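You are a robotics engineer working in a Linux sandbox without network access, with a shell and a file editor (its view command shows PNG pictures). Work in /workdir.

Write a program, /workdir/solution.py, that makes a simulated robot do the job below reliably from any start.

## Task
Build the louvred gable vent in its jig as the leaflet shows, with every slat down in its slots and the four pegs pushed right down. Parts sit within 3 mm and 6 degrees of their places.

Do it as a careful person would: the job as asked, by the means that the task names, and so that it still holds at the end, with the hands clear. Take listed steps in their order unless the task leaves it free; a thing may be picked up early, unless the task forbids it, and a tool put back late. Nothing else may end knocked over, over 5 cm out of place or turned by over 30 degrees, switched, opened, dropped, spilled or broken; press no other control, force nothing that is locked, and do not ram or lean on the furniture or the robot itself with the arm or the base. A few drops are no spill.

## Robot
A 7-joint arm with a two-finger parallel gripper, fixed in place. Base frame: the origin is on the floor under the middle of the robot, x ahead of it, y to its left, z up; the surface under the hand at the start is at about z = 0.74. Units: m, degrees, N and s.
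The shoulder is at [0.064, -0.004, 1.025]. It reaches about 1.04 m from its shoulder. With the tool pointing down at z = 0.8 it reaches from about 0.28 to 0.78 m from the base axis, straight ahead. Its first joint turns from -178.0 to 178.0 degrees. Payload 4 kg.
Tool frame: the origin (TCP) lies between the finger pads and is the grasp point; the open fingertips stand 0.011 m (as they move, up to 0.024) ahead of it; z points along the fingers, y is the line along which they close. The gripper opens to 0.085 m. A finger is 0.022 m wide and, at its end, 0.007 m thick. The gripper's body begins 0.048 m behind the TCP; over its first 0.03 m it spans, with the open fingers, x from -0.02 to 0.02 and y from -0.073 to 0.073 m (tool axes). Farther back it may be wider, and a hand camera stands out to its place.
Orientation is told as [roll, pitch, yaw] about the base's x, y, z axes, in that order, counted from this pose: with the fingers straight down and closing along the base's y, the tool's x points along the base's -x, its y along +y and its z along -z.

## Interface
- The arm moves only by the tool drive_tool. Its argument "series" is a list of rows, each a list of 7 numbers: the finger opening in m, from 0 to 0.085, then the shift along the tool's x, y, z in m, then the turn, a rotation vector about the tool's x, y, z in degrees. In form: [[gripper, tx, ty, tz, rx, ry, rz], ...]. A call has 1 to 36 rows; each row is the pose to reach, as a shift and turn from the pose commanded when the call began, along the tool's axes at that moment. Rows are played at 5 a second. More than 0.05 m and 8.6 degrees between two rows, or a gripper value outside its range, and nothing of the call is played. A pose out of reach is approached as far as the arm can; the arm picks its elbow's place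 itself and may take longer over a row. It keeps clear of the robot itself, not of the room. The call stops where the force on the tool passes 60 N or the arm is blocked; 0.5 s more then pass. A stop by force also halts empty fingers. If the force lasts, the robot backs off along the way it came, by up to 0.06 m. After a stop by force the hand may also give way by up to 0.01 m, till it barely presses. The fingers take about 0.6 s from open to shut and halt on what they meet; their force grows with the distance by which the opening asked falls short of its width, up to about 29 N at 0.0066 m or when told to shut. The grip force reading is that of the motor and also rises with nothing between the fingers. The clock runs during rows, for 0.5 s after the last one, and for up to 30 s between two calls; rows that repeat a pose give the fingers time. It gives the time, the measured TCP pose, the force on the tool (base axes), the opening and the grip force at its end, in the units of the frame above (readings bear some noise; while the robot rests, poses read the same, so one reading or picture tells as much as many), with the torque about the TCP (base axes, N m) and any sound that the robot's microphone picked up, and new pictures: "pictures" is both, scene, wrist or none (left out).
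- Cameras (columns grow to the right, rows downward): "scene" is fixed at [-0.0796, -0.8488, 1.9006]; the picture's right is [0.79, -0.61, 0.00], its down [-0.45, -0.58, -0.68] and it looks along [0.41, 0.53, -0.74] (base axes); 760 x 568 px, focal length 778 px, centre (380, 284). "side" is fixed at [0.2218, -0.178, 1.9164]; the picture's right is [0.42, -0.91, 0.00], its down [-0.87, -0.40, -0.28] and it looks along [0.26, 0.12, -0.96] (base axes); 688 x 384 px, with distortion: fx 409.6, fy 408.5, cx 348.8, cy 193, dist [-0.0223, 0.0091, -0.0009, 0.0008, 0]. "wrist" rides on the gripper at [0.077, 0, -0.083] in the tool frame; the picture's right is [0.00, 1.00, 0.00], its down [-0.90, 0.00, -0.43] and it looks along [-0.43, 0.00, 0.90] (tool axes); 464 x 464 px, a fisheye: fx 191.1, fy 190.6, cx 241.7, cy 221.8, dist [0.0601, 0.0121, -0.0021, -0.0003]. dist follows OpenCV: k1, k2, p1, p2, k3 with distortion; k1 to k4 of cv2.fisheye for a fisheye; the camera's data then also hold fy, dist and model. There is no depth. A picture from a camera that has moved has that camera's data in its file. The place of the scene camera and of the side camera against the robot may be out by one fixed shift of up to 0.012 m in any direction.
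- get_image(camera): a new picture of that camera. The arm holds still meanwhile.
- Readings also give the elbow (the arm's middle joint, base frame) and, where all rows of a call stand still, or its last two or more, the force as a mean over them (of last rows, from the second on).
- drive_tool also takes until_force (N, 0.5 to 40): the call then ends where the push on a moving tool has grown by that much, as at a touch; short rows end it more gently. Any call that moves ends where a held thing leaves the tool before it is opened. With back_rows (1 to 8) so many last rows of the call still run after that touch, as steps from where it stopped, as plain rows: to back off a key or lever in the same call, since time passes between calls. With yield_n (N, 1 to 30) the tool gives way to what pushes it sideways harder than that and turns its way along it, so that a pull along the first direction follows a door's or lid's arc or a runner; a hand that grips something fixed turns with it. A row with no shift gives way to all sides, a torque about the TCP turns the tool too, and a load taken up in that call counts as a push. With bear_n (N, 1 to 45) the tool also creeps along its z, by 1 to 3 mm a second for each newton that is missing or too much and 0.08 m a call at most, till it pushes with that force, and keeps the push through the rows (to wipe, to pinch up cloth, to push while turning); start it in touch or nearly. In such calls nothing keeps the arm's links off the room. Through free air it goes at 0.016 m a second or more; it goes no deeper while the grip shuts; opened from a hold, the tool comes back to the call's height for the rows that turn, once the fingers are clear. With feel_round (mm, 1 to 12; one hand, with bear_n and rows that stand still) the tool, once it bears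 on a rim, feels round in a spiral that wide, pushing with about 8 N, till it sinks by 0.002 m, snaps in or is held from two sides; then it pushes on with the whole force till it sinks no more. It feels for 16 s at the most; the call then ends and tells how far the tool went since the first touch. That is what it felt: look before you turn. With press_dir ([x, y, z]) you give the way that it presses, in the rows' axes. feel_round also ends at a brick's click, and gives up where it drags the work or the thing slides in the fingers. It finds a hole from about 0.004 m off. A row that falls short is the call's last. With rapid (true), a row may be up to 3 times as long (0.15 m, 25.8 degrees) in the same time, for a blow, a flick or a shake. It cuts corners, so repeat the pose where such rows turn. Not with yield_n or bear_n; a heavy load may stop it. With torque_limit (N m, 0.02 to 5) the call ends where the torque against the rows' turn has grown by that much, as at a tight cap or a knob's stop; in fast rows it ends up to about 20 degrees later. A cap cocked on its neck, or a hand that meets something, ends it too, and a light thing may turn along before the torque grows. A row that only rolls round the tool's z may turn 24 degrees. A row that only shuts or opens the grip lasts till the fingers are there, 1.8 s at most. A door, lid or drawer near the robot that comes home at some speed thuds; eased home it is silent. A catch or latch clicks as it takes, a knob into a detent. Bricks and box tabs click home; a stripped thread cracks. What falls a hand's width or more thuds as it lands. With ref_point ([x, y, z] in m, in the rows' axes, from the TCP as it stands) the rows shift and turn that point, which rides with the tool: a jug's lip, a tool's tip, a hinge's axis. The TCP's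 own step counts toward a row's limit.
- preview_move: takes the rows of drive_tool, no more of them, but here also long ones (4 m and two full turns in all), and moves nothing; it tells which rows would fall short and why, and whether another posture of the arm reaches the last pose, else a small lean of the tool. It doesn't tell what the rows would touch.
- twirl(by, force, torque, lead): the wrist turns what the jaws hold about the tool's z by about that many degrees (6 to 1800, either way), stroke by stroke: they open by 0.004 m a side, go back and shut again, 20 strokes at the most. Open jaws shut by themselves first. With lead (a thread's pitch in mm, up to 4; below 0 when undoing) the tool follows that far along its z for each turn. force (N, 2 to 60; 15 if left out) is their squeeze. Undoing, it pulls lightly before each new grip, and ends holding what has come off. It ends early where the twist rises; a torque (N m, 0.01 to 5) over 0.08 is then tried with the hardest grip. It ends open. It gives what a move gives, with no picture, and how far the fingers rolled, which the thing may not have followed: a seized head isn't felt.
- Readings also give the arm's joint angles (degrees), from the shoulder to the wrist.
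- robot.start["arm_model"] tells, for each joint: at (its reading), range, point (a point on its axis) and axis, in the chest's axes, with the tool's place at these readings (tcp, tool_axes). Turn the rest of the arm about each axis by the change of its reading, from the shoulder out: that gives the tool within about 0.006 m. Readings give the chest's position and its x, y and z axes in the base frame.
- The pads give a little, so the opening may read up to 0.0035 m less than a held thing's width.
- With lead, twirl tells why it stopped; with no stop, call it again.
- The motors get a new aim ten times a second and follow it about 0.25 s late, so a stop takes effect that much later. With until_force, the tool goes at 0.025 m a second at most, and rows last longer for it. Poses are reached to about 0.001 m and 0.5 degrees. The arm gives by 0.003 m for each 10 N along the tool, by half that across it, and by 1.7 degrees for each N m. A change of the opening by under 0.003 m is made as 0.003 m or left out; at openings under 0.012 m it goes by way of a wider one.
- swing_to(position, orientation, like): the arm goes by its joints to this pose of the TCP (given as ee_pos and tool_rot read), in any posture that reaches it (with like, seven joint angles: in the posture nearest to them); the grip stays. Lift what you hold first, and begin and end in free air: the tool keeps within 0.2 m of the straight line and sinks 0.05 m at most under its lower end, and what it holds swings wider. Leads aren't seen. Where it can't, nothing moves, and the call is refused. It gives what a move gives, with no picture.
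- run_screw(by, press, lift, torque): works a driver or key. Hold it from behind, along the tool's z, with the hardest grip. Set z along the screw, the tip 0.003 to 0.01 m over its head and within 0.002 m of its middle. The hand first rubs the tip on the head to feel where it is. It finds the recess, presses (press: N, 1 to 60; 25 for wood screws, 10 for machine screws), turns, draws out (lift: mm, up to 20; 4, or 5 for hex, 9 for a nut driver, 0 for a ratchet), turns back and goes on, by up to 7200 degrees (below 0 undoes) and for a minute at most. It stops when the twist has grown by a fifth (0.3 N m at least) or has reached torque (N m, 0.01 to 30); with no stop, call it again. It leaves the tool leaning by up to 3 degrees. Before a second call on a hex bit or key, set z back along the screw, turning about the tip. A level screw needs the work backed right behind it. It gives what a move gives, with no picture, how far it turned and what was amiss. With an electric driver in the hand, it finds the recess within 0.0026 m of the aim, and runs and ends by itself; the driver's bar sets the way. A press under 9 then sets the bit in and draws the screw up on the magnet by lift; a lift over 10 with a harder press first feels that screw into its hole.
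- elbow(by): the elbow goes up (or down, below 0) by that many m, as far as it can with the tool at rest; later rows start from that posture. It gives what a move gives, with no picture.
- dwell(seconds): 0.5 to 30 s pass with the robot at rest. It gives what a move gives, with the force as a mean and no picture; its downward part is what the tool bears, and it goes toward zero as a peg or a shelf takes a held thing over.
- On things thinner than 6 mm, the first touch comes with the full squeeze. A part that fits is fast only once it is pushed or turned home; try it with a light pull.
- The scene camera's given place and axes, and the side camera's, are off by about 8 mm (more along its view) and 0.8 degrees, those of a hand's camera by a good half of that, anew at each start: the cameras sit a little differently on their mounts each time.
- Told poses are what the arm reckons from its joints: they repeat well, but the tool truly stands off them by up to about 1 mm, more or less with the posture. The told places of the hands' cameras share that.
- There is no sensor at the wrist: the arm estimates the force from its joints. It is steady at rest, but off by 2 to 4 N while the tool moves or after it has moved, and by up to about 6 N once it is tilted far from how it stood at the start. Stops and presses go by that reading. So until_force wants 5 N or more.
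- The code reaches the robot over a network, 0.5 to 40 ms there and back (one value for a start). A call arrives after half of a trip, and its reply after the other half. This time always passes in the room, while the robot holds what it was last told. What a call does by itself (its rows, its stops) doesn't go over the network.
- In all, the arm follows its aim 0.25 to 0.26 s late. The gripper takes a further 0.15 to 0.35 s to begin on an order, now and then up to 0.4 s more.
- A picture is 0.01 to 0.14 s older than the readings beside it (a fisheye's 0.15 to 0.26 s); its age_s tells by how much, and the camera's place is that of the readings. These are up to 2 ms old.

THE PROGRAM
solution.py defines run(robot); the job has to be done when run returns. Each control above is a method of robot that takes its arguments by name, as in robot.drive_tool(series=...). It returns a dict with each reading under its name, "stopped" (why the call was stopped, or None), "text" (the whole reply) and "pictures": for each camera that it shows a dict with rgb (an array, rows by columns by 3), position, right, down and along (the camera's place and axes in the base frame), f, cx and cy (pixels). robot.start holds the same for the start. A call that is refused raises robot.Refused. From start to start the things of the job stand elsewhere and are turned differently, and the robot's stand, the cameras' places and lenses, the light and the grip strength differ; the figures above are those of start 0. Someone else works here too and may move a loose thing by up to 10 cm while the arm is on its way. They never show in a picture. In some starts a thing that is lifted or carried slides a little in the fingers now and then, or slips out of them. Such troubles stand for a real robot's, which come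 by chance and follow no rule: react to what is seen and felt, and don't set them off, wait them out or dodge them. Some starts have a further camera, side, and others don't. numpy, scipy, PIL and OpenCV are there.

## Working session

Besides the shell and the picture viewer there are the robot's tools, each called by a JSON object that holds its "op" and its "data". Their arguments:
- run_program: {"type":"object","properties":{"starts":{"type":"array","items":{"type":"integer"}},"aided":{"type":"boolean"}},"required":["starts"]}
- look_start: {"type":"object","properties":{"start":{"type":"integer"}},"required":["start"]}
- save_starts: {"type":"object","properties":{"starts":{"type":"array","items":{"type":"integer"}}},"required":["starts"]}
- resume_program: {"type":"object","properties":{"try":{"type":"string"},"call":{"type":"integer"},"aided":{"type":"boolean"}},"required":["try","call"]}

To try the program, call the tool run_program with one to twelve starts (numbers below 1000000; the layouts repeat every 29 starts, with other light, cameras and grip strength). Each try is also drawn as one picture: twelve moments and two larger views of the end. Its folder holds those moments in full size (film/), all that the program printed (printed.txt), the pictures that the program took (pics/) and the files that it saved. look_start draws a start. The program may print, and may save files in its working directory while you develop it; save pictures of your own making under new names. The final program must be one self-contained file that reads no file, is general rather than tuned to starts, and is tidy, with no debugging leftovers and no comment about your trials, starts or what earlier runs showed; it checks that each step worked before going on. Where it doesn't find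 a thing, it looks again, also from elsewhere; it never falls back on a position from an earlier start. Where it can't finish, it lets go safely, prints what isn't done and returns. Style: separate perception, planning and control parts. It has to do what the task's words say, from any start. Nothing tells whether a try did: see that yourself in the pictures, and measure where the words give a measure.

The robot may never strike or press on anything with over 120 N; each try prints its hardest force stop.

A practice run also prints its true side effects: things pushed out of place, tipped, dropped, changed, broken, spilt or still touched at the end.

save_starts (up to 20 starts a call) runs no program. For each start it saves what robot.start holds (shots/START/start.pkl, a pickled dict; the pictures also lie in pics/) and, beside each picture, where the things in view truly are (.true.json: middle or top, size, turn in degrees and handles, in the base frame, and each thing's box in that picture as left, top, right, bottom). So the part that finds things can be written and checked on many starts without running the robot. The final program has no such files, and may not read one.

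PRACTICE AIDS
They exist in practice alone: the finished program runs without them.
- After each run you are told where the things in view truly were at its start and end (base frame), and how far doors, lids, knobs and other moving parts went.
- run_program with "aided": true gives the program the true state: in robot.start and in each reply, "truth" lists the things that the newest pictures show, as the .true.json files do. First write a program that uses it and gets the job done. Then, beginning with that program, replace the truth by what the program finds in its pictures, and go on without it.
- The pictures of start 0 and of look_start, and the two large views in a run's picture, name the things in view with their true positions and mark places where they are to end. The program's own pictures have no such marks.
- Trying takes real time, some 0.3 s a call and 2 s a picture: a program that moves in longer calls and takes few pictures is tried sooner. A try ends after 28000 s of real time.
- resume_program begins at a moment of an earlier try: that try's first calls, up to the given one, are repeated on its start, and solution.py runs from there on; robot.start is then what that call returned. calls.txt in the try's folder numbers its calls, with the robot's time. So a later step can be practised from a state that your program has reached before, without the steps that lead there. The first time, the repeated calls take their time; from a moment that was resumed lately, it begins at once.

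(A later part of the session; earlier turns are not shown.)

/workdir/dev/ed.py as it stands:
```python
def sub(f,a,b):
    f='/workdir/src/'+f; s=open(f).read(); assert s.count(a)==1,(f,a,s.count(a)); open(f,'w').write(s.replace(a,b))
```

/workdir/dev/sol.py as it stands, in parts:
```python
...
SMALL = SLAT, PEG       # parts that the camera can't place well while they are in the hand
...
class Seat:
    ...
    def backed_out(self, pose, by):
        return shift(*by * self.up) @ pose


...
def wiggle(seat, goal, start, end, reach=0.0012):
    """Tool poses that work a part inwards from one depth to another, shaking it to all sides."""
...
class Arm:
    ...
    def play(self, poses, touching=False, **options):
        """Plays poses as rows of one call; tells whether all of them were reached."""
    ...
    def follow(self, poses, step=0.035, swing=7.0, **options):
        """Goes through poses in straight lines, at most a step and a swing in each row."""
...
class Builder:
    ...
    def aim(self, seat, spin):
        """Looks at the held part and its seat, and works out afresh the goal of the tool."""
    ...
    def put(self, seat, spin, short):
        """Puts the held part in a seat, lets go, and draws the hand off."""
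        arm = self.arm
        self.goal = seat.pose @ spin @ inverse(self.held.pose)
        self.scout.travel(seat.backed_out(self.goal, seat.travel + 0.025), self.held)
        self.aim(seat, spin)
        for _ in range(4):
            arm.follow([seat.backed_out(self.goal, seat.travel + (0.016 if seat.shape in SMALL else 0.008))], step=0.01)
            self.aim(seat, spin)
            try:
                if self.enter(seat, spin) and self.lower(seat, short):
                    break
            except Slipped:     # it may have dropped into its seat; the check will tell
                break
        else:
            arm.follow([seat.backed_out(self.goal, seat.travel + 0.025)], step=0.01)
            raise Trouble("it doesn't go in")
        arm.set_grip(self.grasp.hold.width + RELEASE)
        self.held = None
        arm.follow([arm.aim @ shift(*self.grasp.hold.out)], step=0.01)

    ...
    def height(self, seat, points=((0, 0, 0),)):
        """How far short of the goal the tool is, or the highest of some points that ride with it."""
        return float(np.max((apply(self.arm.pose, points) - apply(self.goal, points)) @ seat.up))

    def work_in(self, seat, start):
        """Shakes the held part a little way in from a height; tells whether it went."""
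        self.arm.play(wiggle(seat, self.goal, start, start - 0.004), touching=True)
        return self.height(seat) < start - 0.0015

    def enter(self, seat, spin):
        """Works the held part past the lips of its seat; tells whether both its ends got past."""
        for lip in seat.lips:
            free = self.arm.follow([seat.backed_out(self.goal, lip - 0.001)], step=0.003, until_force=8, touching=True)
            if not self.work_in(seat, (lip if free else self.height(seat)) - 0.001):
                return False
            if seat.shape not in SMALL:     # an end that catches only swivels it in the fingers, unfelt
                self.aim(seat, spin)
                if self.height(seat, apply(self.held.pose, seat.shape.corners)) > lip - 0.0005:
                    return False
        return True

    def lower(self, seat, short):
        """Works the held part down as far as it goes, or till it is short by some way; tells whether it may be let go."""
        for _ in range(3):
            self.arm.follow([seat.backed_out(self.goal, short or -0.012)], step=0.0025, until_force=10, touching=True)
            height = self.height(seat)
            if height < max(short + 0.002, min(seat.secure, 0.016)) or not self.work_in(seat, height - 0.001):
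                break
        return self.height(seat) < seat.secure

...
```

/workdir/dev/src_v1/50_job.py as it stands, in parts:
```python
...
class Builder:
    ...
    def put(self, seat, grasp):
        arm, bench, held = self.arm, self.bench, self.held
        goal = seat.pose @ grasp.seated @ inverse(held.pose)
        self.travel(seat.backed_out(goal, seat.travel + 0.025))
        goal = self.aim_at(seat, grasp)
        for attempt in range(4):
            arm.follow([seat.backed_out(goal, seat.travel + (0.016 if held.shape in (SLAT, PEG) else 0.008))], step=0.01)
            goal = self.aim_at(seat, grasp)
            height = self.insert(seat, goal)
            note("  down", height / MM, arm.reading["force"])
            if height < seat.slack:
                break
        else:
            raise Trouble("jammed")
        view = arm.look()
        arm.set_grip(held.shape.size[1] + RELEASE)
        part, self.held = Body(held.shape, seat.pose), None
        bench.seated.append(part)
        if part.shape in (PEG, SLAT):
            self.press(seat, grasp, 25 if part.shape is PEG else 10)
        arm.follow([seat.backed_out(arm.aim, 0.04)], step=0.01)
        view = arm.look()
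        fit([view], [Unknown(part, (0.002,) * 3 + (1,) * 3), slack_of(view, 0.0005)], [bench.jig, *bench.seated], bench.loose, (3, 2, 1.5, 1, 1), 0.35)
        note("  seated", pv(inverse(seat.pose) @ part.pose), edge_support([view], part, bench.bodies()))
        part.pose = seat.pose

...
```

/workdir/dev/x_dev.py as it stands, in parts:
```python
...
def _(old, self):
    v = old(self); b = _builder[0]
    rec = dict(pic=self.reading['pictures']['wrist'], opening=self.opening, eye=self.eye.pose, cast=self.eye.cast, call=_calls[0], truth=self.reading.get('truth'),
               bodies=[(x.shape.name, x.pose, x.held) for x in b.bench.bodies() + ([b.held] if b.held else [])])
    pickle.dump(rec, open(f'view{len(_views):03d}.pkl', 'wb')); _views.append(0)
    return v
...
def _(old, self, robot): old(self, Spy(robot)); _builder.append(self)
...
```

```bash
cd /workdir; cat src/30_planning.py src/40_control.py
```

```text
# ----------------------------------------------------------------------------------------------
# Planning
# ----------------------------------------------------------------------------------------------

WIDE = 0.085            # the widest opening
RELEASE = 0.007         # how much the fingers open to let go of a part
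PUSH_GAP = 0.006        # how far behind a part the fingers come down to push it
TRUNK = 0.2             # how far the hand keeps from the robot's upright axis
HAND_EXTREMES = [(0, 0, 0.02), (0.1, 0, -0.07), (0.1, 0, -0.21), (0, -0.073, -0.07), (0, 0.073, -0.07)]


class Kinematics:
    """The arm's joints and poses, for postures with the elbow straight up."""

    def __init__(self, start):
        model, chest = start["arm_model"], np.array(start["chest position"])
        self.at, self.limits = np.array(model["at"]), np.array(model["range"])
        self.points, self.axes = np.array(model["point"]) + chest, unit(np.array(model["axis"]))
        self.tool = pose_from_axes(np.array(model["tcp"]) + chest, *model["tool_axes"])
        links = self.links(np.zeros(7))
        upright = np.array([apply(link, point) for link, point in zip(links, self.points)])
        self.upright_tool = links[-1] @ self.tool
        self.shoulder = np.array([*upright[0, :2], upright[1, 2]])
        self.upper_arm, self.forearm = upright[3, 2] - upright[1, 2], upright[5, 2] - upright[3, 2]
        self.hand, self.offset = self.upright_tool[2, 3] - upright[5, 2], upright[5, 1] - upright[0, 1]

    def links(self, joints):
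        motions = [turn_about(axis * change, point)
                   for axis, point, change in zip(self.axes, self.points, joints - self.at)]
        return list(itertools.accumulate(motions, np.matmul))

    def pose(self, joints):
        return self.links(joints)[-1] @ self.tool

    def joints(self, pose):
        """The joint angles for a tool pose, or None if it isn't well within reach."""
        if np.linalg.norm((apply(pose, HAND_EXTREMES) - self.shoulder)[:, :2], axis=1).min() < TRUNK:
            return None
        wrist = apply(pose, -self.hand * Z) - self.shoulder
        out = np.sqrt(max(wrist[0] ** 2 + wrist[1] ** 2 - self.offset ** 2, 1e-6))
        bend = (out ** 2 + wrist[2] ** 2 - self.upper_arm ** 2 - self.forearm ** 2) / (2 * self.upper_arm * self.forearm)
        if abs(bend) >= 1:
            return None
        elbow = np.arccos(bend)
        swing = heading(wrist) - heading((out, self.offset))
        lean = np.degrees(np.arctan2(out, wrist[2])
                          - np.arctan2(self.forearm * np.sin(elbow), self.upper_arm + self.forearm * bend))
        rest = inverse(turn(swing * Z) @ turn((lean + np.degrees(elbow)) * Y)) @ pose @ inverse(self.upright_tool)
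        fifth, sixth, seventh = Rotation.from_matrix(rest[:3, :3]).as_euler("ZYZ", degrees=True)
        joints = np.array([swing, lean, 0, np.degrees(elbow), -fifth, sixth, -seventh])
        room = np.minimum(joints - self.limits[:, 0], self.limits[:, 1] - joints)
        return joints if (room > (5, 5, 0, 3, 45, 5, 8)).all() and joints[3] > 15 and sixth > 10 else None

    def strain(self, pose):
        """How awkward a pose is for the arm: 0 if easy, infinite if out of reach."""
        joints = self.joints(pose)
        if joints is None:
            return np.inf
        return max(0, 30 - joints[3]) / 20 + max(0, 25 - joints[5]) / 15 + max(0, abs(joints[6]) - 140) / 25


def hand_at(pose, opening):
    return Body(hand_shape(round(opening, 3)), pose)


def raised(pose, by):
    return shift(z=by) @ pose


def route(kinematics, start, goal, opening, load, obstacles, margin=0.02):
    """Tool poses that lead up from the start, over everything, and down to the goal; or None."""
    def movers(pose):
        return [hand_at(pose, opening)] + ([Body(load.shape, pose @ load.pose)] if load else [])

    def short_of(pose, height):
        return max(0.0, height - min(body.lowest for body in movers(pose)))

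    def room(pose):
        return min(clearance(body, obstacles, margin) for body in movers(pose))

    def free(pose):
        return kinematics.joints(pose) is not None and room(pose) >= margin

    def free_leg(end, top):
        shares = np.linspace(0, 1, 3 + int(distance_between(end, top) / 0.015))[1:-1]
        needed = min(room(end) - 0.002, margin / 2)
        return all(room(blend(end, top, share)) > needed for share in shares)

    def lifted(pose, height):
        """The joints for the pose lifted to a height; drawn in, or else swung downwards, if that needs it."""
        inward = unit((kinematics.shoulder - pose[:3, 3]) * [1, 1, 0])
        for base in pose, turn_about(np.degrees(np.cross(Z, pose[:3, 2])), apply(pose, -0.2 * Z)) @ pose:
            rise = short_of(base, height)
            for pull in np.arange(0, rise / 2 + 0.011, 0.005):
                joints = kinematics.joints(shift(*pull * inward + rise * Z) @ base)
                if joints is not None and free_leg(pose, kinematics.pose(joints)):
                    return joints
        return None

    for height in TABLE_Z + np.array([0.115, 0.15, 0.19, 0.24, 0.3, 0.36, 0.1, 0.085, 0.07, 0.05]):
        first, last = lifted(start, height), lifted(goal, height)
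        if first is None or last is None:
            continue
        count = 2 + int(np.max(np.abs(last - first) / [2.5, 2.5, 5, 4, 6, 6, 6]))
        poses = [kinematics.pose(joints) for joints in np.linspace(first, last, count)]
        poses = [raised(pose, short_of(pose, height - 0.02)) for pose in poses]
        if all(free(pose) for pose in poses):
            return [pose for pose in poses if min(distance_between(pose, end) + angle_between(pose, end) * MM
                                                  for end in (start, goal)) > 0.004] + [goal]
    return None


def fingers_at(point, pitch, opening, corner=0.0):
    """The tool pose with the fingertips at a point, or with their lower corner there.

    The fingers close along y. The camera is towards x, and they point that way by the pitch.
    """
    return shift(*point) @ turn(-pitch * Y) @ turn(180 * X) @ shift(corner * (pitch > 0), 0, -fingertip(opening))


def viewpoint(position, bearing, pitch=0.0):
    """The tool pose that puts the camera at a position, on the side of the tool given by a bearing."""
    attitude = turn(bearing * Z) @ turn(-pitch * Y) @ turn(180 * X)
    return shift(*position) @ attitude @ shift(*-CAMERA_MOUNT[:3, 3])


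# ----------------------------------------------------------------------------------------------
# Control
# ----------------------------------------------------------------------------------------------

class Trouble(Exception):
    """A step didn't work out."""


class Slipped(Trouble):
    """The held part has left the fingers."""


class Arm:
    """Moves the tool through poses in the base frame, and takes pictures."""

    def __init__(self, robot):
        self.robot, self.kinematics, self.eye = robot, Kinematics(robot.start), Eye()
        self.reading = robot.start
        self.aim = self.pose        # the commanded pose, from which rows count
        self.grip = min(WIDE, self.reading["opening"])
        self.holding = 0.0          # the width of what is held

    @property
    def pose(self):
        return tool_pose(self.reading)

    @property
    def opening(self):
        return self.reading["opening"]

    def play(self, poses, touching=False, **options):
        """Plays poses as rows of one call; tells whether all of them were reached."""
        start, length = self.aim, distance_between(self.aim, poses[-1])
        steps = [inverse(start) @ pose for pose in poses]
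        rows = [[float(v) for v in (self.grip, *step[:3, 3], *rotation_vector(step))] for step in steps]
        self.reading = self.robot.drive_tool(series=rows, **options)
        miss = (poses[-1] - self.pose)[:3, 3]
        arrived = not self.reading["stopped"] and (touching or np.linalg.norm(miss) < 0.004 + length / 50)
        if not arrived:
            way = [blend(a, b, share) for a, b in zip([start] + poses, poses) for share in np.linspace(0, 1, 11)]
            nearest = min(way, key=lambda pose: distance_between(pose, self.pose))
            self.aim = nearest if distance_between(nearest, self.pose) < 0.003 else self.pose
        elif touching or length < 0.001:
            self.aim = poses[-1]
        else:       # after a short move a miss is mostly scatter, after a long one it is drift
            self.aim = shift(*miss * 0.6 / (1 + (length / 0.08) ** 2)) @ self.pose
        if self.opening < self.holding - 0.0035:
            self.holding = 0.0
            raise Slipped("it slipped out of the fingers")
        return arrived

    def follow(self, poses, step=0.035, swing=7.0, **options):
        """Goes through poses in straight lines, at most a step and a swing in each row."""
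        rows, last = [], self.aim
        for pose in poses:
            count = 1 + int(max(distance_between(last, pose) / step, angle_between(last, pose) / swing))
            rows += [blend(last, pose, (k + 1) / count) for k in range(count)]
            last = pose
        while rows:
            part = list(itertools.takewhile(lambda pose: angle_between(self.aim, pose) < 150, rows[:36]))
            rows = rows[len(part):]
            if not self.play(part, **options):
                return False
        return True

    def swing(self, pose):
        """Goes to a pose by the joints, into the posture with the elbow up."""
        self.reading = self.robot.swing_to(position=[float(v) for v in pose[:3, 3]],
                                           orientation=[float(v) for v in tool_angles(pose)],
                                           like=[float(v) for v in self.kinematics.joints(pose)])
        self.aim = self.pose

        if abs(opening - self.grip) > 0.001:
            self.grip, self.holding = opening, 0.0
            self.play([self.aim] * 3)

    def look(self):
        """A view from where the arm stands, once it is at rest."""
        self.play([self.aim], pictures="wrist")
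        return View(self.reading["pictures"]["wrist"], self.opening, self.eye)
```

```bash
cd /workdir; cat src/35_plans.py; cat dev/x_dev.py dev/x_drop.py dev/x_fall.py dev/rep.sh dev/build.py
```

```text
class Seat:
    """Where a part belongs: midway between two anchors on bodies that are already in the jig."""

    def __init__(self, label, shape, anchors, lips=(), secure=16, up=Z):
        self.label, self.shape, self.anchors, self.up = label, shape, anchors, up
        self.lips = np.multiply(lips, MM)       # how far out the part is where it may catch
        self.secure = secure * MM               # how far out it may be let go
        self.travel = max(self.lips, default=0.0)

    @property
    def pose(self):
        first, second = (apply(body.pose, np.multiply(point, MM)) for body, point in self.anchors)
        along = unit(second - first)
        across = unit(np.cross(self.up, along))
        return pose_from_axes((first + second) / 2, along, across, np.cross(along, across))

    def backed_out(self, pose, by):
        return shift(*by * self.up) @ pose


class Parking(Seat):
    """A seat for a part that is to rest as a body rests, on the table or in its holder."""

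    def __init__(self, body):
        lips = [(body.holder.highest - body.lowest) / MM] if body.holder else []
        super().__init__("parking place", body.shape, (), lips)
        self.body = body

    @property
    def pose(self):
        return self.body.pose


def seats(bench):
    """The seats in the leaflet's order; each is worked out once the parts before it are in."""
    jig, back = bench.jig, bench.seated[0]
    yield Seat("front jamb", FRONT_JAMB, [(jig, (x, -JAMB_Y, BOARD + 25)) for x in (-164, 164)], [13.7], 3.5)
    front = bench.seated[-1]
    for number, x in enumerate(SLOT_XS, 1):
        anchors = [(jamb, x * X + 1.5 * SLOT_UP) for jamb in (front, back)]
        yield Seat(f"slat {number}", SLAT, anchors, [62], 45, jig.pose[:3, :3] @ SLOT_UP)
    for number, x in enumerate((RAIL_X, -RAIL_X), 1):
        yield Seat(f"rail {number}", RAIL, [(jamb, x * X) for jamb in (front, back)], [50, 25], 3.5)
    rails = bench.seated[-1], bench.seated[-2]
    for number, y in enumerate((JAMB_Y, -JAMB_Y), 1):
        yield Seat(f"cover strip {number}", STRIP, [(rail, (y, 0, 32.5)) for rail in rails])
    for number, (strip, x) in enumerate(itertools.product(bench.seated[-2:], (RAIL_X, -RAIL_X)), 1):
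        yield Seat(f"peg {number}", PEG, [(strip, (x + step, 0, -15)) for step in (-1, 1)], [60], 45)


# Ways to hold each part: what they cost, the attitudes in which it rests, the best pitch of the tool,
# depths of the fingertips below its top and offsets along it (mm, the best first).
SIDES, OFFSETS = [ON_SIDE, inverse(ON_SIDE)], (0, -20, 20, -40, 40, -70, 70)
GRIPS = {FRONT_JAMB: [(0, [UPRIGHT, ABOUT], 20, (30, 22), OFFSETS),
                      (2, SIDES + [ABOUT @ side for side in SIDES], 35, (20, 14), OFFSETS),
                      (2, HALF_TURNS[2:], 35, (30, 22), OFFSETS)],
         RAIL: [(0, [UPRIGHT], 10, (20, 16, 13), OFFSETS[:5]),
                (2, SIDES, 35, (20, 14), OFFSETS[:5]),
                (2, HALF_TURNS[2:3], 35, (28, 20), OFFSETS[:5])],
         STRIP: [(0, [UPRIGHT], 5, (13.5,), (0, 30, -30, -60, 60)),
                 (2, [ON_SIDE], 35, (24, 16), OFFSETS)],
         SLAT: [(0, [UPRIGHT], 0, (20, 16), OFFSETS[:5]),
                (2, [ON_SIDE], 0, (7,), OFFSETS[:5])],
         PEG: [(0, [UPRIGHT], 0, (17.5,), (0,)),
               (2, [ON_END], 50, (11,), (-25, -15)),
               (4, [ON_END, inverse(ON_END)], 20, (11,), (0, -20, 20))]}
SYMMETRIES = {FRONT_JAMB: HALF_TURNS[:1], RAIL: HALF_TURNS[:2], STRIP: HALF_TURNS, SLAT: HALF_TURNS,
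              PEG: [turn(angle * Z) for angle in range(0, 360, 15)]}


class Hold(collections.namedtuple("Hold", "cost pose width out")):
    """A tool pose in a part's frame by which it can be held, with the shift that takes the fingers off it."""

    def clear_of(self, pose):
        """The tool pose just off a part at a pose."""
        return pose @ self.pose @ shift(*self.out)

    def bite(self, held):
        """How far the fingertips reach below the top of a part, as it now sits in the hand."""
        up = self.pose[:3, :3] @ unit(self.out)
        tips = apply(inverse(held.pose), [(x, 0, fingertip(self.width)) for x in (-0.011, 0.011)])
        return float(np.max(held.shape.corners @ up) - np.min(tips @ up))


Grasp = collections.namedtuple("Grasp", "cost hold taken opening seated short")
Move = collections.namedtuple("Move", "part grasp seat")
Push = collections.namedtuple("Push", "part cost opening start way")


@functools.lru_cache(maxsize=None)
def holds(shape):
    """All holds of a shape, the best first."""
    found = []
    for extra, attitudes, best_pitch, depths, offsets in GRIPS[shape]:
        for attitude, pitch, depth, along in itertools.product(attitudes, range(0, 61, 5), depths, offsets):
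            _, width, height = np.ptp(apply(attitude, shape.corners), axis=0)
            tips = (along * MM, 0, height / 2 - depth * MM + 0.0115 * np.sin(np.radians(pitch)))
            tool = fingers_at(tips, pitch, width)
            cost = extra + abs(pitch - best_pitch) / 25 + abs(along - offsets[0]) / 40 + (depths[0] - depth) / 8
            if abs(pitch - best_pitch) <= 45 and clearance(hand_at(tool, width + 0.01), [Body(shape, attitude)]) > 0.004:
                found.append(Hold(cost, inverse(attitude) @ tool, width, max(40, depth + 24) * MM * tool[2, :3]))
    return sorted(found, key=lambda hold: hold.cost)


def pose_cost(kinematics, pose, opening, obstacles, *ways):
    """How awkward and how tight it is for the hand to be at a pose, and to go some ways from it."""
    if pose[2, 2] > -0.25 or hand_at(pose, opening).lowest < TABLE_Z + 0.0005:
        return np.inf
    poses = [pose] + [shift(*share * way) @ pose for way in ways for share in (1, 0.3)]
    strain, room = max(kinematics.strain(pose) for pose in poses), 0.006
    for pose in poses if strain < np.inf else ():
        room = clearance(hand_at(pose, opening), obstacles, room)
        if room < 0.001:
            return np.inf
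    return strain + (0.006 - room) / 0.003


def cheapest(options, cost):
    """The cheapest of (extra cost, option) pairs, as (whole cost, option)."""
    best = np.inf, None
    for extra, option in sorted(options, key=lambda pair: pair[0]):
        if extra < best[0]:
            best = min(best, (extra + cost(*option), option), key=lambda pair: pair[0])
    return best


def plan_taking(kinematics, part, hold, obstacles):
    """How best to take a part by a hold, as (cost, (spin of the part, opening))."""
    def cost(spin, opening):
        pose = part.pose @ spin @ hold.pose
        failures = sum(distance_between(pose, other) < 0.012 and angle_between(pose, other) < 12 for other in part.tried)
        total = 1.5 * failures + pose_cost(kinematics, pose, opening, obstacles, pose[:3, :3] @ hold.out)
        blocked = total < np.inf and clearance(hand_at(pose, hold.width + 0.002), obstacles, 0.002) < 0
        return np.inf if blocked else total

    return cheapest([((0.01 - slack) * 100, (spin, hold.width + 2 * slack))
                     for spin in SYMMETRIES[part.shape] for slack in (0.01, 0.007, 0.004)], cost)


def plan_seating(kinematics, seat, hold, obstacles):
    """How best to seat a part by a hold, as (cost, (spin of the part, how far short it is let go))."""
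    def cost(spin, short):
        pose = seat.backed_out(goal @ spin @ hold.pose, short)
        return pose_cost(kinematics, pose, hold.width + RELEASE, obstacles,
                         (seat.travel + 0.025 - short) * seat.up, pose[:3, :3] @ hold.out)

    goal, shorts = seat.pose, (0, 0.01, 0.02, 0.03, 0.042) if seat.secure > 0.042 else (0,)
    return cheapest([(short * 50, (spin, short)) for spin in SYMMETRIES[seat.shape] for short in shorts], cost)


def plan_grasp(kinematics, part, seat, obstacles, choices=None, limit=np.inf):
    """The best grasp that serves both to take a part and to seat it; or None."""
    best = None
    for hold in holds(part.shape) if choices is None else choices:
        if hold.cost >= limit:
            break
        take, taken = plan_taking(kinematics, part, hold, obstacles)
        if hold.cost + take < limit:
            put, seated = plan_seating(kinematics, seat, hold, obstacles)
            if hold.cost + take + put < limit and route(
                    kinematics, raised(part.pose @ taken[0] @ hold.pose, 0.03),
                    seat.backed_out(seat.pose @ seated[0] @ hold.pose, seat.travel + 0.025),
                    hold.width, Body(part.shape, inverse(hold.pose)), obstacles):
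                best = Grasp(hold.cost + take + put, hold, *taken, *seated)
                limit = best.cost
    return best


def usable_holds(plan, kinematics, target, obstacles):
    """The holds for which there is a plan to take a part, or to seat one."""
    return [hold for hold in holds(target.shape) if plan(kinematics, target, hold, obstacles)[0] < np.inf]


def plan_direct(kinematics, bench, parts, seat):
    """The best move that brings one of some parts into a seat; or None."""
    moves = [Move(part, plan_grasp(kinematics, part, seat, bench.bodies(part)), seat) for part in parts]
    return min((move for move in moves if move.grasp), key=lambda move: move.grasp.cost, default=None)


def plan_righting(kinematics, bench, part, seat):
    """A move that takes a leaning slat by its top edge, so that the shutting fingers stand it up; or None."""
    if part.shape is not SLAT or abs(part.pose[2, 0]) > 0.05 or not 0.72 < abs(part.pose[2, 2]) < 0.97:
        return None
    upright, = placed([resting(SLAT, z=(part.lowest - TABLE_Z) / MM)], part.footing)
    obstacles, spins = bench.bodies(part), SYMMETRIES[SLAT][:2]
    choices = [hold for hold in holds(SLAT) if hold.width < 0.01 and all(
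        clearance(hand_at(upright.pose @ spin @ hold.pose, opening), obstacles) > 0.001
        for spin in spins for opening in (0.025, 0.055))]
    grasp = plan_grasp(kinematics, upright, seat, obstacles, choices)
    return grasp and Move(part, grasp._replace(opening=0.055, taken=inverse(part.pose) @ upright.pose @ grasp.taken), seat)


def parking_places(bench, part):
    """Bodies that rest as a part might be parked, on spots that other parts have left."""
    attitudes = [ON_END] if part.shape is PEG else [ON_END, inverse(ON_END)]
    bodies = [resting(part.shape, turn(bearing * Z) @ attitude, x=along)
              for along in (0, -80, 80) for bearing in range(0, 360, 45) for attitude in attitudes]
    places = [place for spot in bench.vacated if part.shape is not PEG for place in placed([resting(part.shape)], spot.footing)]
    places += [place for spot in bench.vacated[:3] for place in placed(bodies, spot.footing)]
    return [place for place in places if clearance(place, bench.bodies(part)) > 0.015]


def plan_parking(kinematics, bench, part, wanted, seat):
    """A move that parks a part, so that then the wanted one, which may be the same, can go to a seat; or None."""
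    rest, best, limit = bench.bodies(part, wanted), None, np.inf
    for_taking = usable_holds(plan_taking, kinematics, part, bench.bodies(part))
    for_seating = for_taking and usable_holds(plan_seating, kinematics, seat, rest)
    for place in parking_places(bench, part):
        first = plan_grasp(kinematics, part, Parking(place), bench.bodies(part), for_taking, limit)
        after = (place, seat, rest) if part is wanted else (wanted, seat, rest + [place])
        second = first and plan_grasp(kinematics, *after, for_seating, limit - first.cost)
        if second and route(kinematics, first.hold.clear_of(place.pose @ first.seated),
                            second.hold.clear_of(after[0].pose @ second.taken), second.opening, None, rest + [place]):
            best, limit = Move(part, first, Parking(place)), first.cost + second.cost - 0.5
    return best


def plan_stroke(kinematics, part, way, obstacles):
    """The easiest push with the fingertips that shifts a part a way along the table; or None."""
    frame, pushes = shift(*part.centre[:2], part.lowest) @ turn(heading(-way) * Z), []
    breadth = np.ptp(apply(inverse(frame) @ part.pose, part.shape.corners)[:, 1])
    spread = float(np.clip(breadth - 0.03, 0, WIDE))
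    stances = [(bearing, 0, opening) for bearing in (0, 180) for opening in (spread, 0)] + [(90, 0, 0), (-90, 0, 0)]
    if part.highest - part.lowest < 0.02:
        stances += [(bearing, pitch, spread) for bearing in (0, 180) for pitch in (25, 35, 45, 55)]
    for bearing, pitch, opening in stances:
        start = frame @ turn(bearing * Z) @ fingers_at((0, 0, 0.003), pitch, opening, 0.0115)
        while clearance(hand_at(start, opening), [part]) < PUSH_GAP:
            start = shift(*-0.002 * unit(way)) @ start
        cost = pose_cost(kinematics, start, opening, obstacles, 0.05 * Z, way, 0.8 * way, 0.55 * way)
        pushes.append(Push(part, cost + pitch / 50 + (opening < spread) + 20 * np.linalg.norm(way), opening, start, way))
    return min((push for push in pushes if push.cost < np.inf), key=lambda push: push.cost, default=None)


def plan_push(kinematics, bench, part, seat):
    """A push that brings a lying part to where it is easier to take for a seat; or None."""
    def awkwardness(body):
        usable = usable_holds(plan_taking, kinematics, body, obstacles)
        grasp = plan_grasp(kinematics, body, seat, obstacles, usable)
        return grasp.cost if grasp else 8 + 20 / len(usable) if usable else np.inf

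    obstacles, best, limit = bench.bodies(part), None, np.inf
    along, present = unit(part.pose[:3, np.argmax(part.shape.size)] * [1, 1, 0]), awkwardness(part)
    for direction in along, -along, np.cross(Z, along), np.cross(along, Z):
        costs = [present]
        for length in np.arange(0.02, 0.26, 0.02):
            moved = Body(part.shape, shift(*length * direction) @ part.pose)
            push = plan_stroke(kinematics, part, length * direction, obstacles)
            if not push or push.cost > limit or clearance(moved, obstacles) < -0.002 or not bench.is_table(moved.centre):
                break
            costs.append(awkwardness(moved))
            if max(costs[-2:]) < min(present, limit - push.cost):
                best, limit = push, push.cost + max(costs[-2:])
    return best


def plans_for(kinematics, bench, seat):
    """Moves and pushes that lead towards filling a seat, or None for each that fails; the best first."""
    parts = bench.parts(seat.shape)
    for some in [part for part in parts if part.astray], [part for part in parts if not part.astray]:
        yield plan_direct(kinematics, bench, some, seat)
        yield from (plan_righting(kinematics, bench, part, seat) for part in some)
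        yield from (plan_parking(kinematics, bench, part, part, seat) for part in some)
    yield from (plan_push(kinematics, bench, part, seat) for part in parts if part.highest - part.lowest < 0.06)
    for wanted, part in itertools.product(parts, bench.parts(RAIL) + bench.parts(STRIP)):
        if part is not wanted and clearance(part, [wanted], 0.2) < 0.15:
            yield plan_parking(kinematics, bench, part, wanted, seat)


def plan_press(kinematics, seat, obstacles, tool):
    """The tool pose, turned little from a given one, with shut fingertips on a seated part; or None."""
    tops = [seat.pose @ spin @ fingers_at(seat.shape.high * Z, pitch, 0.0, 0.01)
            for spin in SYMMETRIES[seat.shape] for pitch in range(0, 46, 5)]
    options = [(angle_between(top, tool) / 60 + (1 + top[:3, 2] @ seat.up) * 10, (top,))
               for top in tops if top[:3, 2] @ seat.up < 0]
    cost, option = cheapest(options, lambda top: pose_cost(kinematics, top, 0.0, obstacles, 0.06 * seat.up))
    return option[0] if cost < np.inf else None


def plan_view(kinematics, position, bearing=None):
    """An easy tool pose with the camera near a position, leaning outwards as far as needed; or None."""
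    outward = unit((position - kinematics.shoulder) * [1, 1, 0])
    options = []
    for pitch, back, swing in itertools.product((0, 10, 20, 30), (0, 0.04, 0.08, 0.14, -0.05), (0, -20, 20, -45, 45)):
        facing = swing + (heading(outward) if bearing is None else bearing)
        pose = viewpoint(position - back * outward, facing, pitch)
        options.append((2 * kinematics.strain(pose) + pitch / 30 + abs(back) / 0.05 + abs(swing) / 30, pose))
    cost, pose = min(options, key=lambda option: option[0])
    return pose if cost < np.inf else None


def wiggle(seat, goal, start, end, reach=0.0012):
    """Tool poses that work a part inwards from one depth to another, shaking it to all sides."""
    frame, poses = seat.pose, []
    spin = 0 if seat.shape is PEG else 0.7 * np.degrees(reach / seat.shape.high[0])
    for row, share in enumerate(np.linspace(0, 1, 34)):
        size = min(1, 3 * share, 8 * (1 - share))
        x, y, angle = size * np.sin(row * np.array([0.55, 0.95, 0.7]))
        offset = frame @ shift(reach * x, reach * y) @ turn(spin * angle * Z) @ inverse(frame)
        poses.append(seat.backed_out(offset @ goal, start + share * (end - start)))
    return poses


import pickle, traceback, time
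np.set_printoptions(suppress=True, precision=2, linewidth=200)
_log = open('notes.txt', 'w'); _calls = [0]; _views = []; _last = {}
def pp(T): return f'[{T[0,3]*1000:.1f} {T[1,3]*1000:.1f} {T[2,3]*1000:.1f} h{heading(T[:3,0]):.2f} t{np.degrees(np.arccos(np.clip(T[2,2],-1,1))):.2f}]'
def pv(T): return '[%.1f %.1f %.1f | %.2f %.2f %.2f]' % (*T[:3,3]*1000, *rotation_vector(T))
def note(*a):
    print(f'c{_calls[0]} v{len(_views)-1}', *[('%.3g' % x if isinstance(x, (float, np.floating)) else x) for x in a], file=_log, flush=True)
class Spy:
    def __init__(self, robot): self.robot, self.start, self.Refused, self.f = robot, robot.start, robot.Refused, open('trace.txt', 'w')
    def __getattr__(self, name):
        def call(**k):
            r = getattr(self.robot, name)(**k); _calls[0] += 1
            print(_calls[0], name, {a: (np.round(b[-1], 4).tolist(), len(b)) if a == 'series' else b for a, b in k.items()}, '->', r['text'].replace('\n', '; ')[:900], file=self.f, flush=True)
            return r
        return call
def wrap(owner, name):
    def deco(f):
        old = globals()[name] if owner is None else getattr(owner, name)
        new = lambda *a, **k: f(old, *a, **k)
        if owner is None: globals()[name] = new
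        else: setattr(owner, name, new)
    return deco
_builder = []
@wrap(Arm, 'look')
def _(old, self):
    v = old(self); b = _builder[0]
    rec = dict(pic=self.reading['pictures']['wrist'], opening=self.opening, eye=self.eye.pose, cast=self.eye.cast, call=_calls[0], truth=self.reading.get('truth'),
               bodies=[(x.shape.name, x.pose, x.held) for x in b.bench.bodies() + ([b.held] if b.held else [])])
    pickle.dump(rec, open(f'view{len(_views):03d}.pkl', 'wb')); _views.append(0)
    return v
@wrap(Builder, '__init__')
def _(old, self, robot): old(self, Spy(robot)); _builder.append(self)
@wrap(None, 'edge_support')
def _(old, *a, **k): _last['s'] = old(*a, **k); return _last['s']
@wrap(Trouble, '__init__')
def _(old, self, *a): old(self, *a); note('TROUBLE', *a, '|', _builder[0].arm.reading.get('stopped'))
@wrap(Bench, 'find_jig')
def _(old, self, views, close, frame, eye):
    r = old(self, views, close, frame, eye); note('jig', r, r and pp(self.jig.pose), r and credit(close, [self.jig, self.seated[0]], []), (eye.pose - CAMERA_MOUNT)[:3, 3] / MM); return r
@wrap(Bench, 'confirm')
def _(old, self, views, body):
    p = body.pose; r = old(self, views, body); note('  confirm', body.shape.name, len(views), _last['s'], pv(inverse(p) @ body.pose) if r else 'NO'); return r
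@wrap(None, 'find_group')
def _(old, views, group, *a):
    r = old(views, group, *a); note('  find_group', group[0].shape.name, len(group), r[0], r[1] and pp(r[1][0].pose)); return r
@wrap(None, 'find_part')
def _(old, views, part, *a):
    r = old(views, part, *a)
    if part.pose[0, 3]: note('  find_part', part.shape.name, r[0], r[1] and pp(r[1][0].pose), 'last', pp(part.pose))
    return r
@wrap(Builder, 'take')
def _(old, self, part, g, seat):
    note(seat.label, part.shape.name, pp(part.pose), 'cost', g.cost, 'hold', pv(g.hold.pose), g.opening, g.short); old(self, part, g, seat)
    note('  held', self.arm.opening, pv(g.hold.pose @ self.held.pose))
@wrap(Builder, 'push')
def _(old, self, part, o, a, w): note('PUSH', part.shape.name, pp(part.pose), o, pp(a), w / MM); old(self, part, o, a, w); note('  pushed', pp(part.pose))
@wrap(Builder, 'park')
def _(old, self, parking, *a): note('PARK', pp(parking.pose), pv(parking.pose)); old(self, parking, *a)
@wrap(Builder, 'work_towards')
def _(old, self, seat):
    t = time.process_time(); r = old(self, seat)
    if not r: note('  interim move', time.process_time() - t)
    return r
@wrap(Builder, 'aim')
def _(old, self, seat, spin):
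    p = self.held.pose; r = old(self, seat, spin); note('  aim', _last['s'], pv(inverse(p) @ self.held.pose), 'bite', self.grasp.hold.bite(self.held) / MM); return r
@wrap(Builder, 'enter')
def _(old, self, seat, spin):
    r = old(self, seat, spin)
    if not r or seat.shape not in SMALL and len(seat.lips): note('  entered' if r else '  CAUGHT', self.height(seat) / MM, self.height(seat, apply(self.held.pose, seat.shape.corners)) / MM, self.arm.reading['force'])
    return r
@wrap(Builder, 'lower')
def _(old, self, seat, short): r = old(self, seat, short); note('  down' if r else '  STUCK down', self.height(seat) / MM, self.arm.reading['force']); return r
@wrap(Builder, 'press')
def _(old, self, *a): r = old(self, *a); note('  pressed', r / MM); return r
@wrap(Bench, 'sight')
def _(old, self, view, part, spread):
    p = part.pose; r = old(self, view, part, spread)
    if not part.held: note('  seated', r, pv(inverse(p) @ part.pose))
    return r
@wrap(None, 'run')
def _(old, robot):
    try: old(robot)
    except Exception: note(traceback.format_exc()); print(traceback.format_exc().splitlines()[-1])
    import resource; note('end', _builder[0].arm.reading['clock'], time.process_time(), 'MB', resource.getrusage(resource.RUSAGE_SELF).ru_maxrss // 1024)
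# practice only: one drop for each kind of part
_todo = {}
@wrap(Builder, 'take')
def _(old, self, part, g, seat):
    if not _todo:
        r = _rng[0]
        _todo.update({k: 1 for k in ('front jamb', f'slat {r.integers(1, 7)}', f'rail {r.integers(1, 3)}', f'cover strip {r.integers(1, 3)}', f'peg {r.integers(1, 5)}')})
    old(self, part, g, seat)
    if _todo.get(seat.label): _todo[seat.label] = 0; _arm_drop()
@wrap(Builder, 'install')
def _(old, self, seat):
    t = time.process_time()
    try: old(self, seat)
    finally:
        if seat.label in _todo: note('== after drop', seat.label, time.process_time() - t)
# practice only: lets parts fall on their way, and records where they land
_drop = {'row': None}
_rng = [None]
@wrap(Arm, 'play')
def _(old, self, poses, touching=False, **options):
    k = _drop['row']
    if k is None or options or not self.holding or len(poses) < 2:
        return old(self, poses, touching, **options)
    _drop['row'] = None
    k = min(k, len(poses) - 1); start = self.aim
    rows = []
    for i, pose in enumerate(poses[:k + 1]):
        step = inverse(start) @ pose
        rows.append([float(v) for v in (self.grip if i < k - 2 else min(WIDE, self.holding + 0.005), *step[:3, 3], *rotation_vector(step))])
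    self.reading = self.robot.drive_tool(series=rows); self.aim = self.pose; self.holding = 0.0
    old(self, [self.aim] * 3); note('DROPPED at row', k, pp(self.pose))
    raise Slipped('dropped for practice')
@wrap(Builder, '__init__')
def _(old, self, robot):
    old(self, robot); _rng[0] = np.random.default_rng(int(abs(robot.start['pictures']['scene']['rgb'].astype(int).sum())))
def _arm_drop(): _drop['row'] = int(min(18, 3 + _rng[0].exponential(4)))
cd /workdir/runs; for d in $1*; do echo "== $d $(cat $d/printed.txt)"; grep -E "TROUBLE|CAUGHT|STUCK|PUSH|PARK|end |find_part|DROPPED|Trace" $d/notes.txt | grep -v "for practice" | sed 's/ last .*//; s/; the commanded.*//; s/\(PARK [^]]*\]\).*/\1/' | cut -c1-130 | head -${2:-30}; done
import glob,sys
def source(): return ''.join(open(f).read() for f in sorted(glob.glob('/workdir/src/*.py'))).rstrip()+'\n'
if __name__=='__main__':
    s=source(); open('/workdir/dev/sol.py','w').write(s)
    extra=''.join('\n\n'+open(f'/workdir/dev/{n}.py').read() for n in sys.argv[1:])
    open('/workdir/solution.py','w').write(s+extra)
```

```bash
cd /workdir/dev; cat ed.py; python3 - <<'E'
from ed import sub
sub('50_job.py','''        for _ in range(4):
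            arm.follow([seat.backed_out(self.goal, seat.travel + (0.016 if seat.shape in SMALL else 0.008))], step=0.01)
            self.aim(seat, spin)
            try:
                if self.enter(seat, spin) and self.lower(seat, short):''','''        for attempt in range(4):
            small = seat.shape in SMALL
            reach = 0.0012 + 0.0006 * attempt * small
            arm.follow([seat.backed_out(self.goal, seat.travel + (0.016 if small else 0.008))], step=0.01)
            self.aim(seat, spin)
            try:
                if self.enter(seat, spin, reach) and self.lower(seat, short, reach):''')
sub('50_job.py','''    def work_in(self, seat, start):
        """Shakes the held part a little way in from a height; tells whether it went."""
        self.arm.play(wiggle(seat, self.goal, start, start - 0.004), touching=True)''','''    def work_in(self, seat, start, reach):
        """Shakes the held part a little way in from a height; tells whether it went."""
        self.arm.play(wiggle(seat, self.goal, start, start - 0.004, reach), touching=True)''')
sub('50_job.py','def enter(self, seat, spin):','def enter(self, seat, spin, reach):')
sub('50_job.py','(lip if free else self.height(seat)) - 0.001):','(lip if free else self.height(seat)) - 0.001, reach):')
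sub('50_job.py','def lower(self, seat, short):','def lower(self, seat, short, reach):')
sub('50_job.py','self.work_in(seat, height - 0.001):','self.work_in(seat, height - 0.001, reach):')
sub('35_plans.py','def wiggle(seat, goal, start, end, reach=0.0012):','def wiggle(seat, goal, start, end, reach):')
s=open('x_dev.py').read()
s=s.replace('''def _(old, self, seat, spin):
    r = old(self, seat, spin)
    if not r or''','''def _(old, self, seat, spin, *a):
    r = old(self, seat, spin, *a)
    if not r or''').replace("def _(old, self, seat, short): r = old(self, seat, short);","def _(old, self, seat, *a): r = old(self, seat, *a);")
open('x_dev.py','w').write(s)
E
python3 build.py x_dev; python3 -c "import ast;ast.parse(open('/workdir/solution.py').read())"; grep -n "wiggle\|work_in" sol.py; ls ../runs | tail -8
```

```text
def sub(f,a,b):
    f='/workdir/src/'+f; s=open(f).read(); assert s.count(a)==1,(f,a,s.count(a)); open(f,'w').write(s.replace(a,b))
1607:def wiggle(seat, goal, start, end, reach):
1926:    def work_in(self, seat, start, reach):
1928:        self.arm.play(wiggle(seat, self.goal, start, start - 0.004, reach), touching=True)
1935:            if not self.work_in(seat, (lip if free else self.height(seat)) - 0.001, reach):
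1948:            if height < max(short + 0.002, min(seat.secure, 0.016)) or not self.work_in(seat, height - 0.001, reach):
018_start109
018_start110
019_start100
019_start101
019_start102
019_start104
019_start105
019_start110
```

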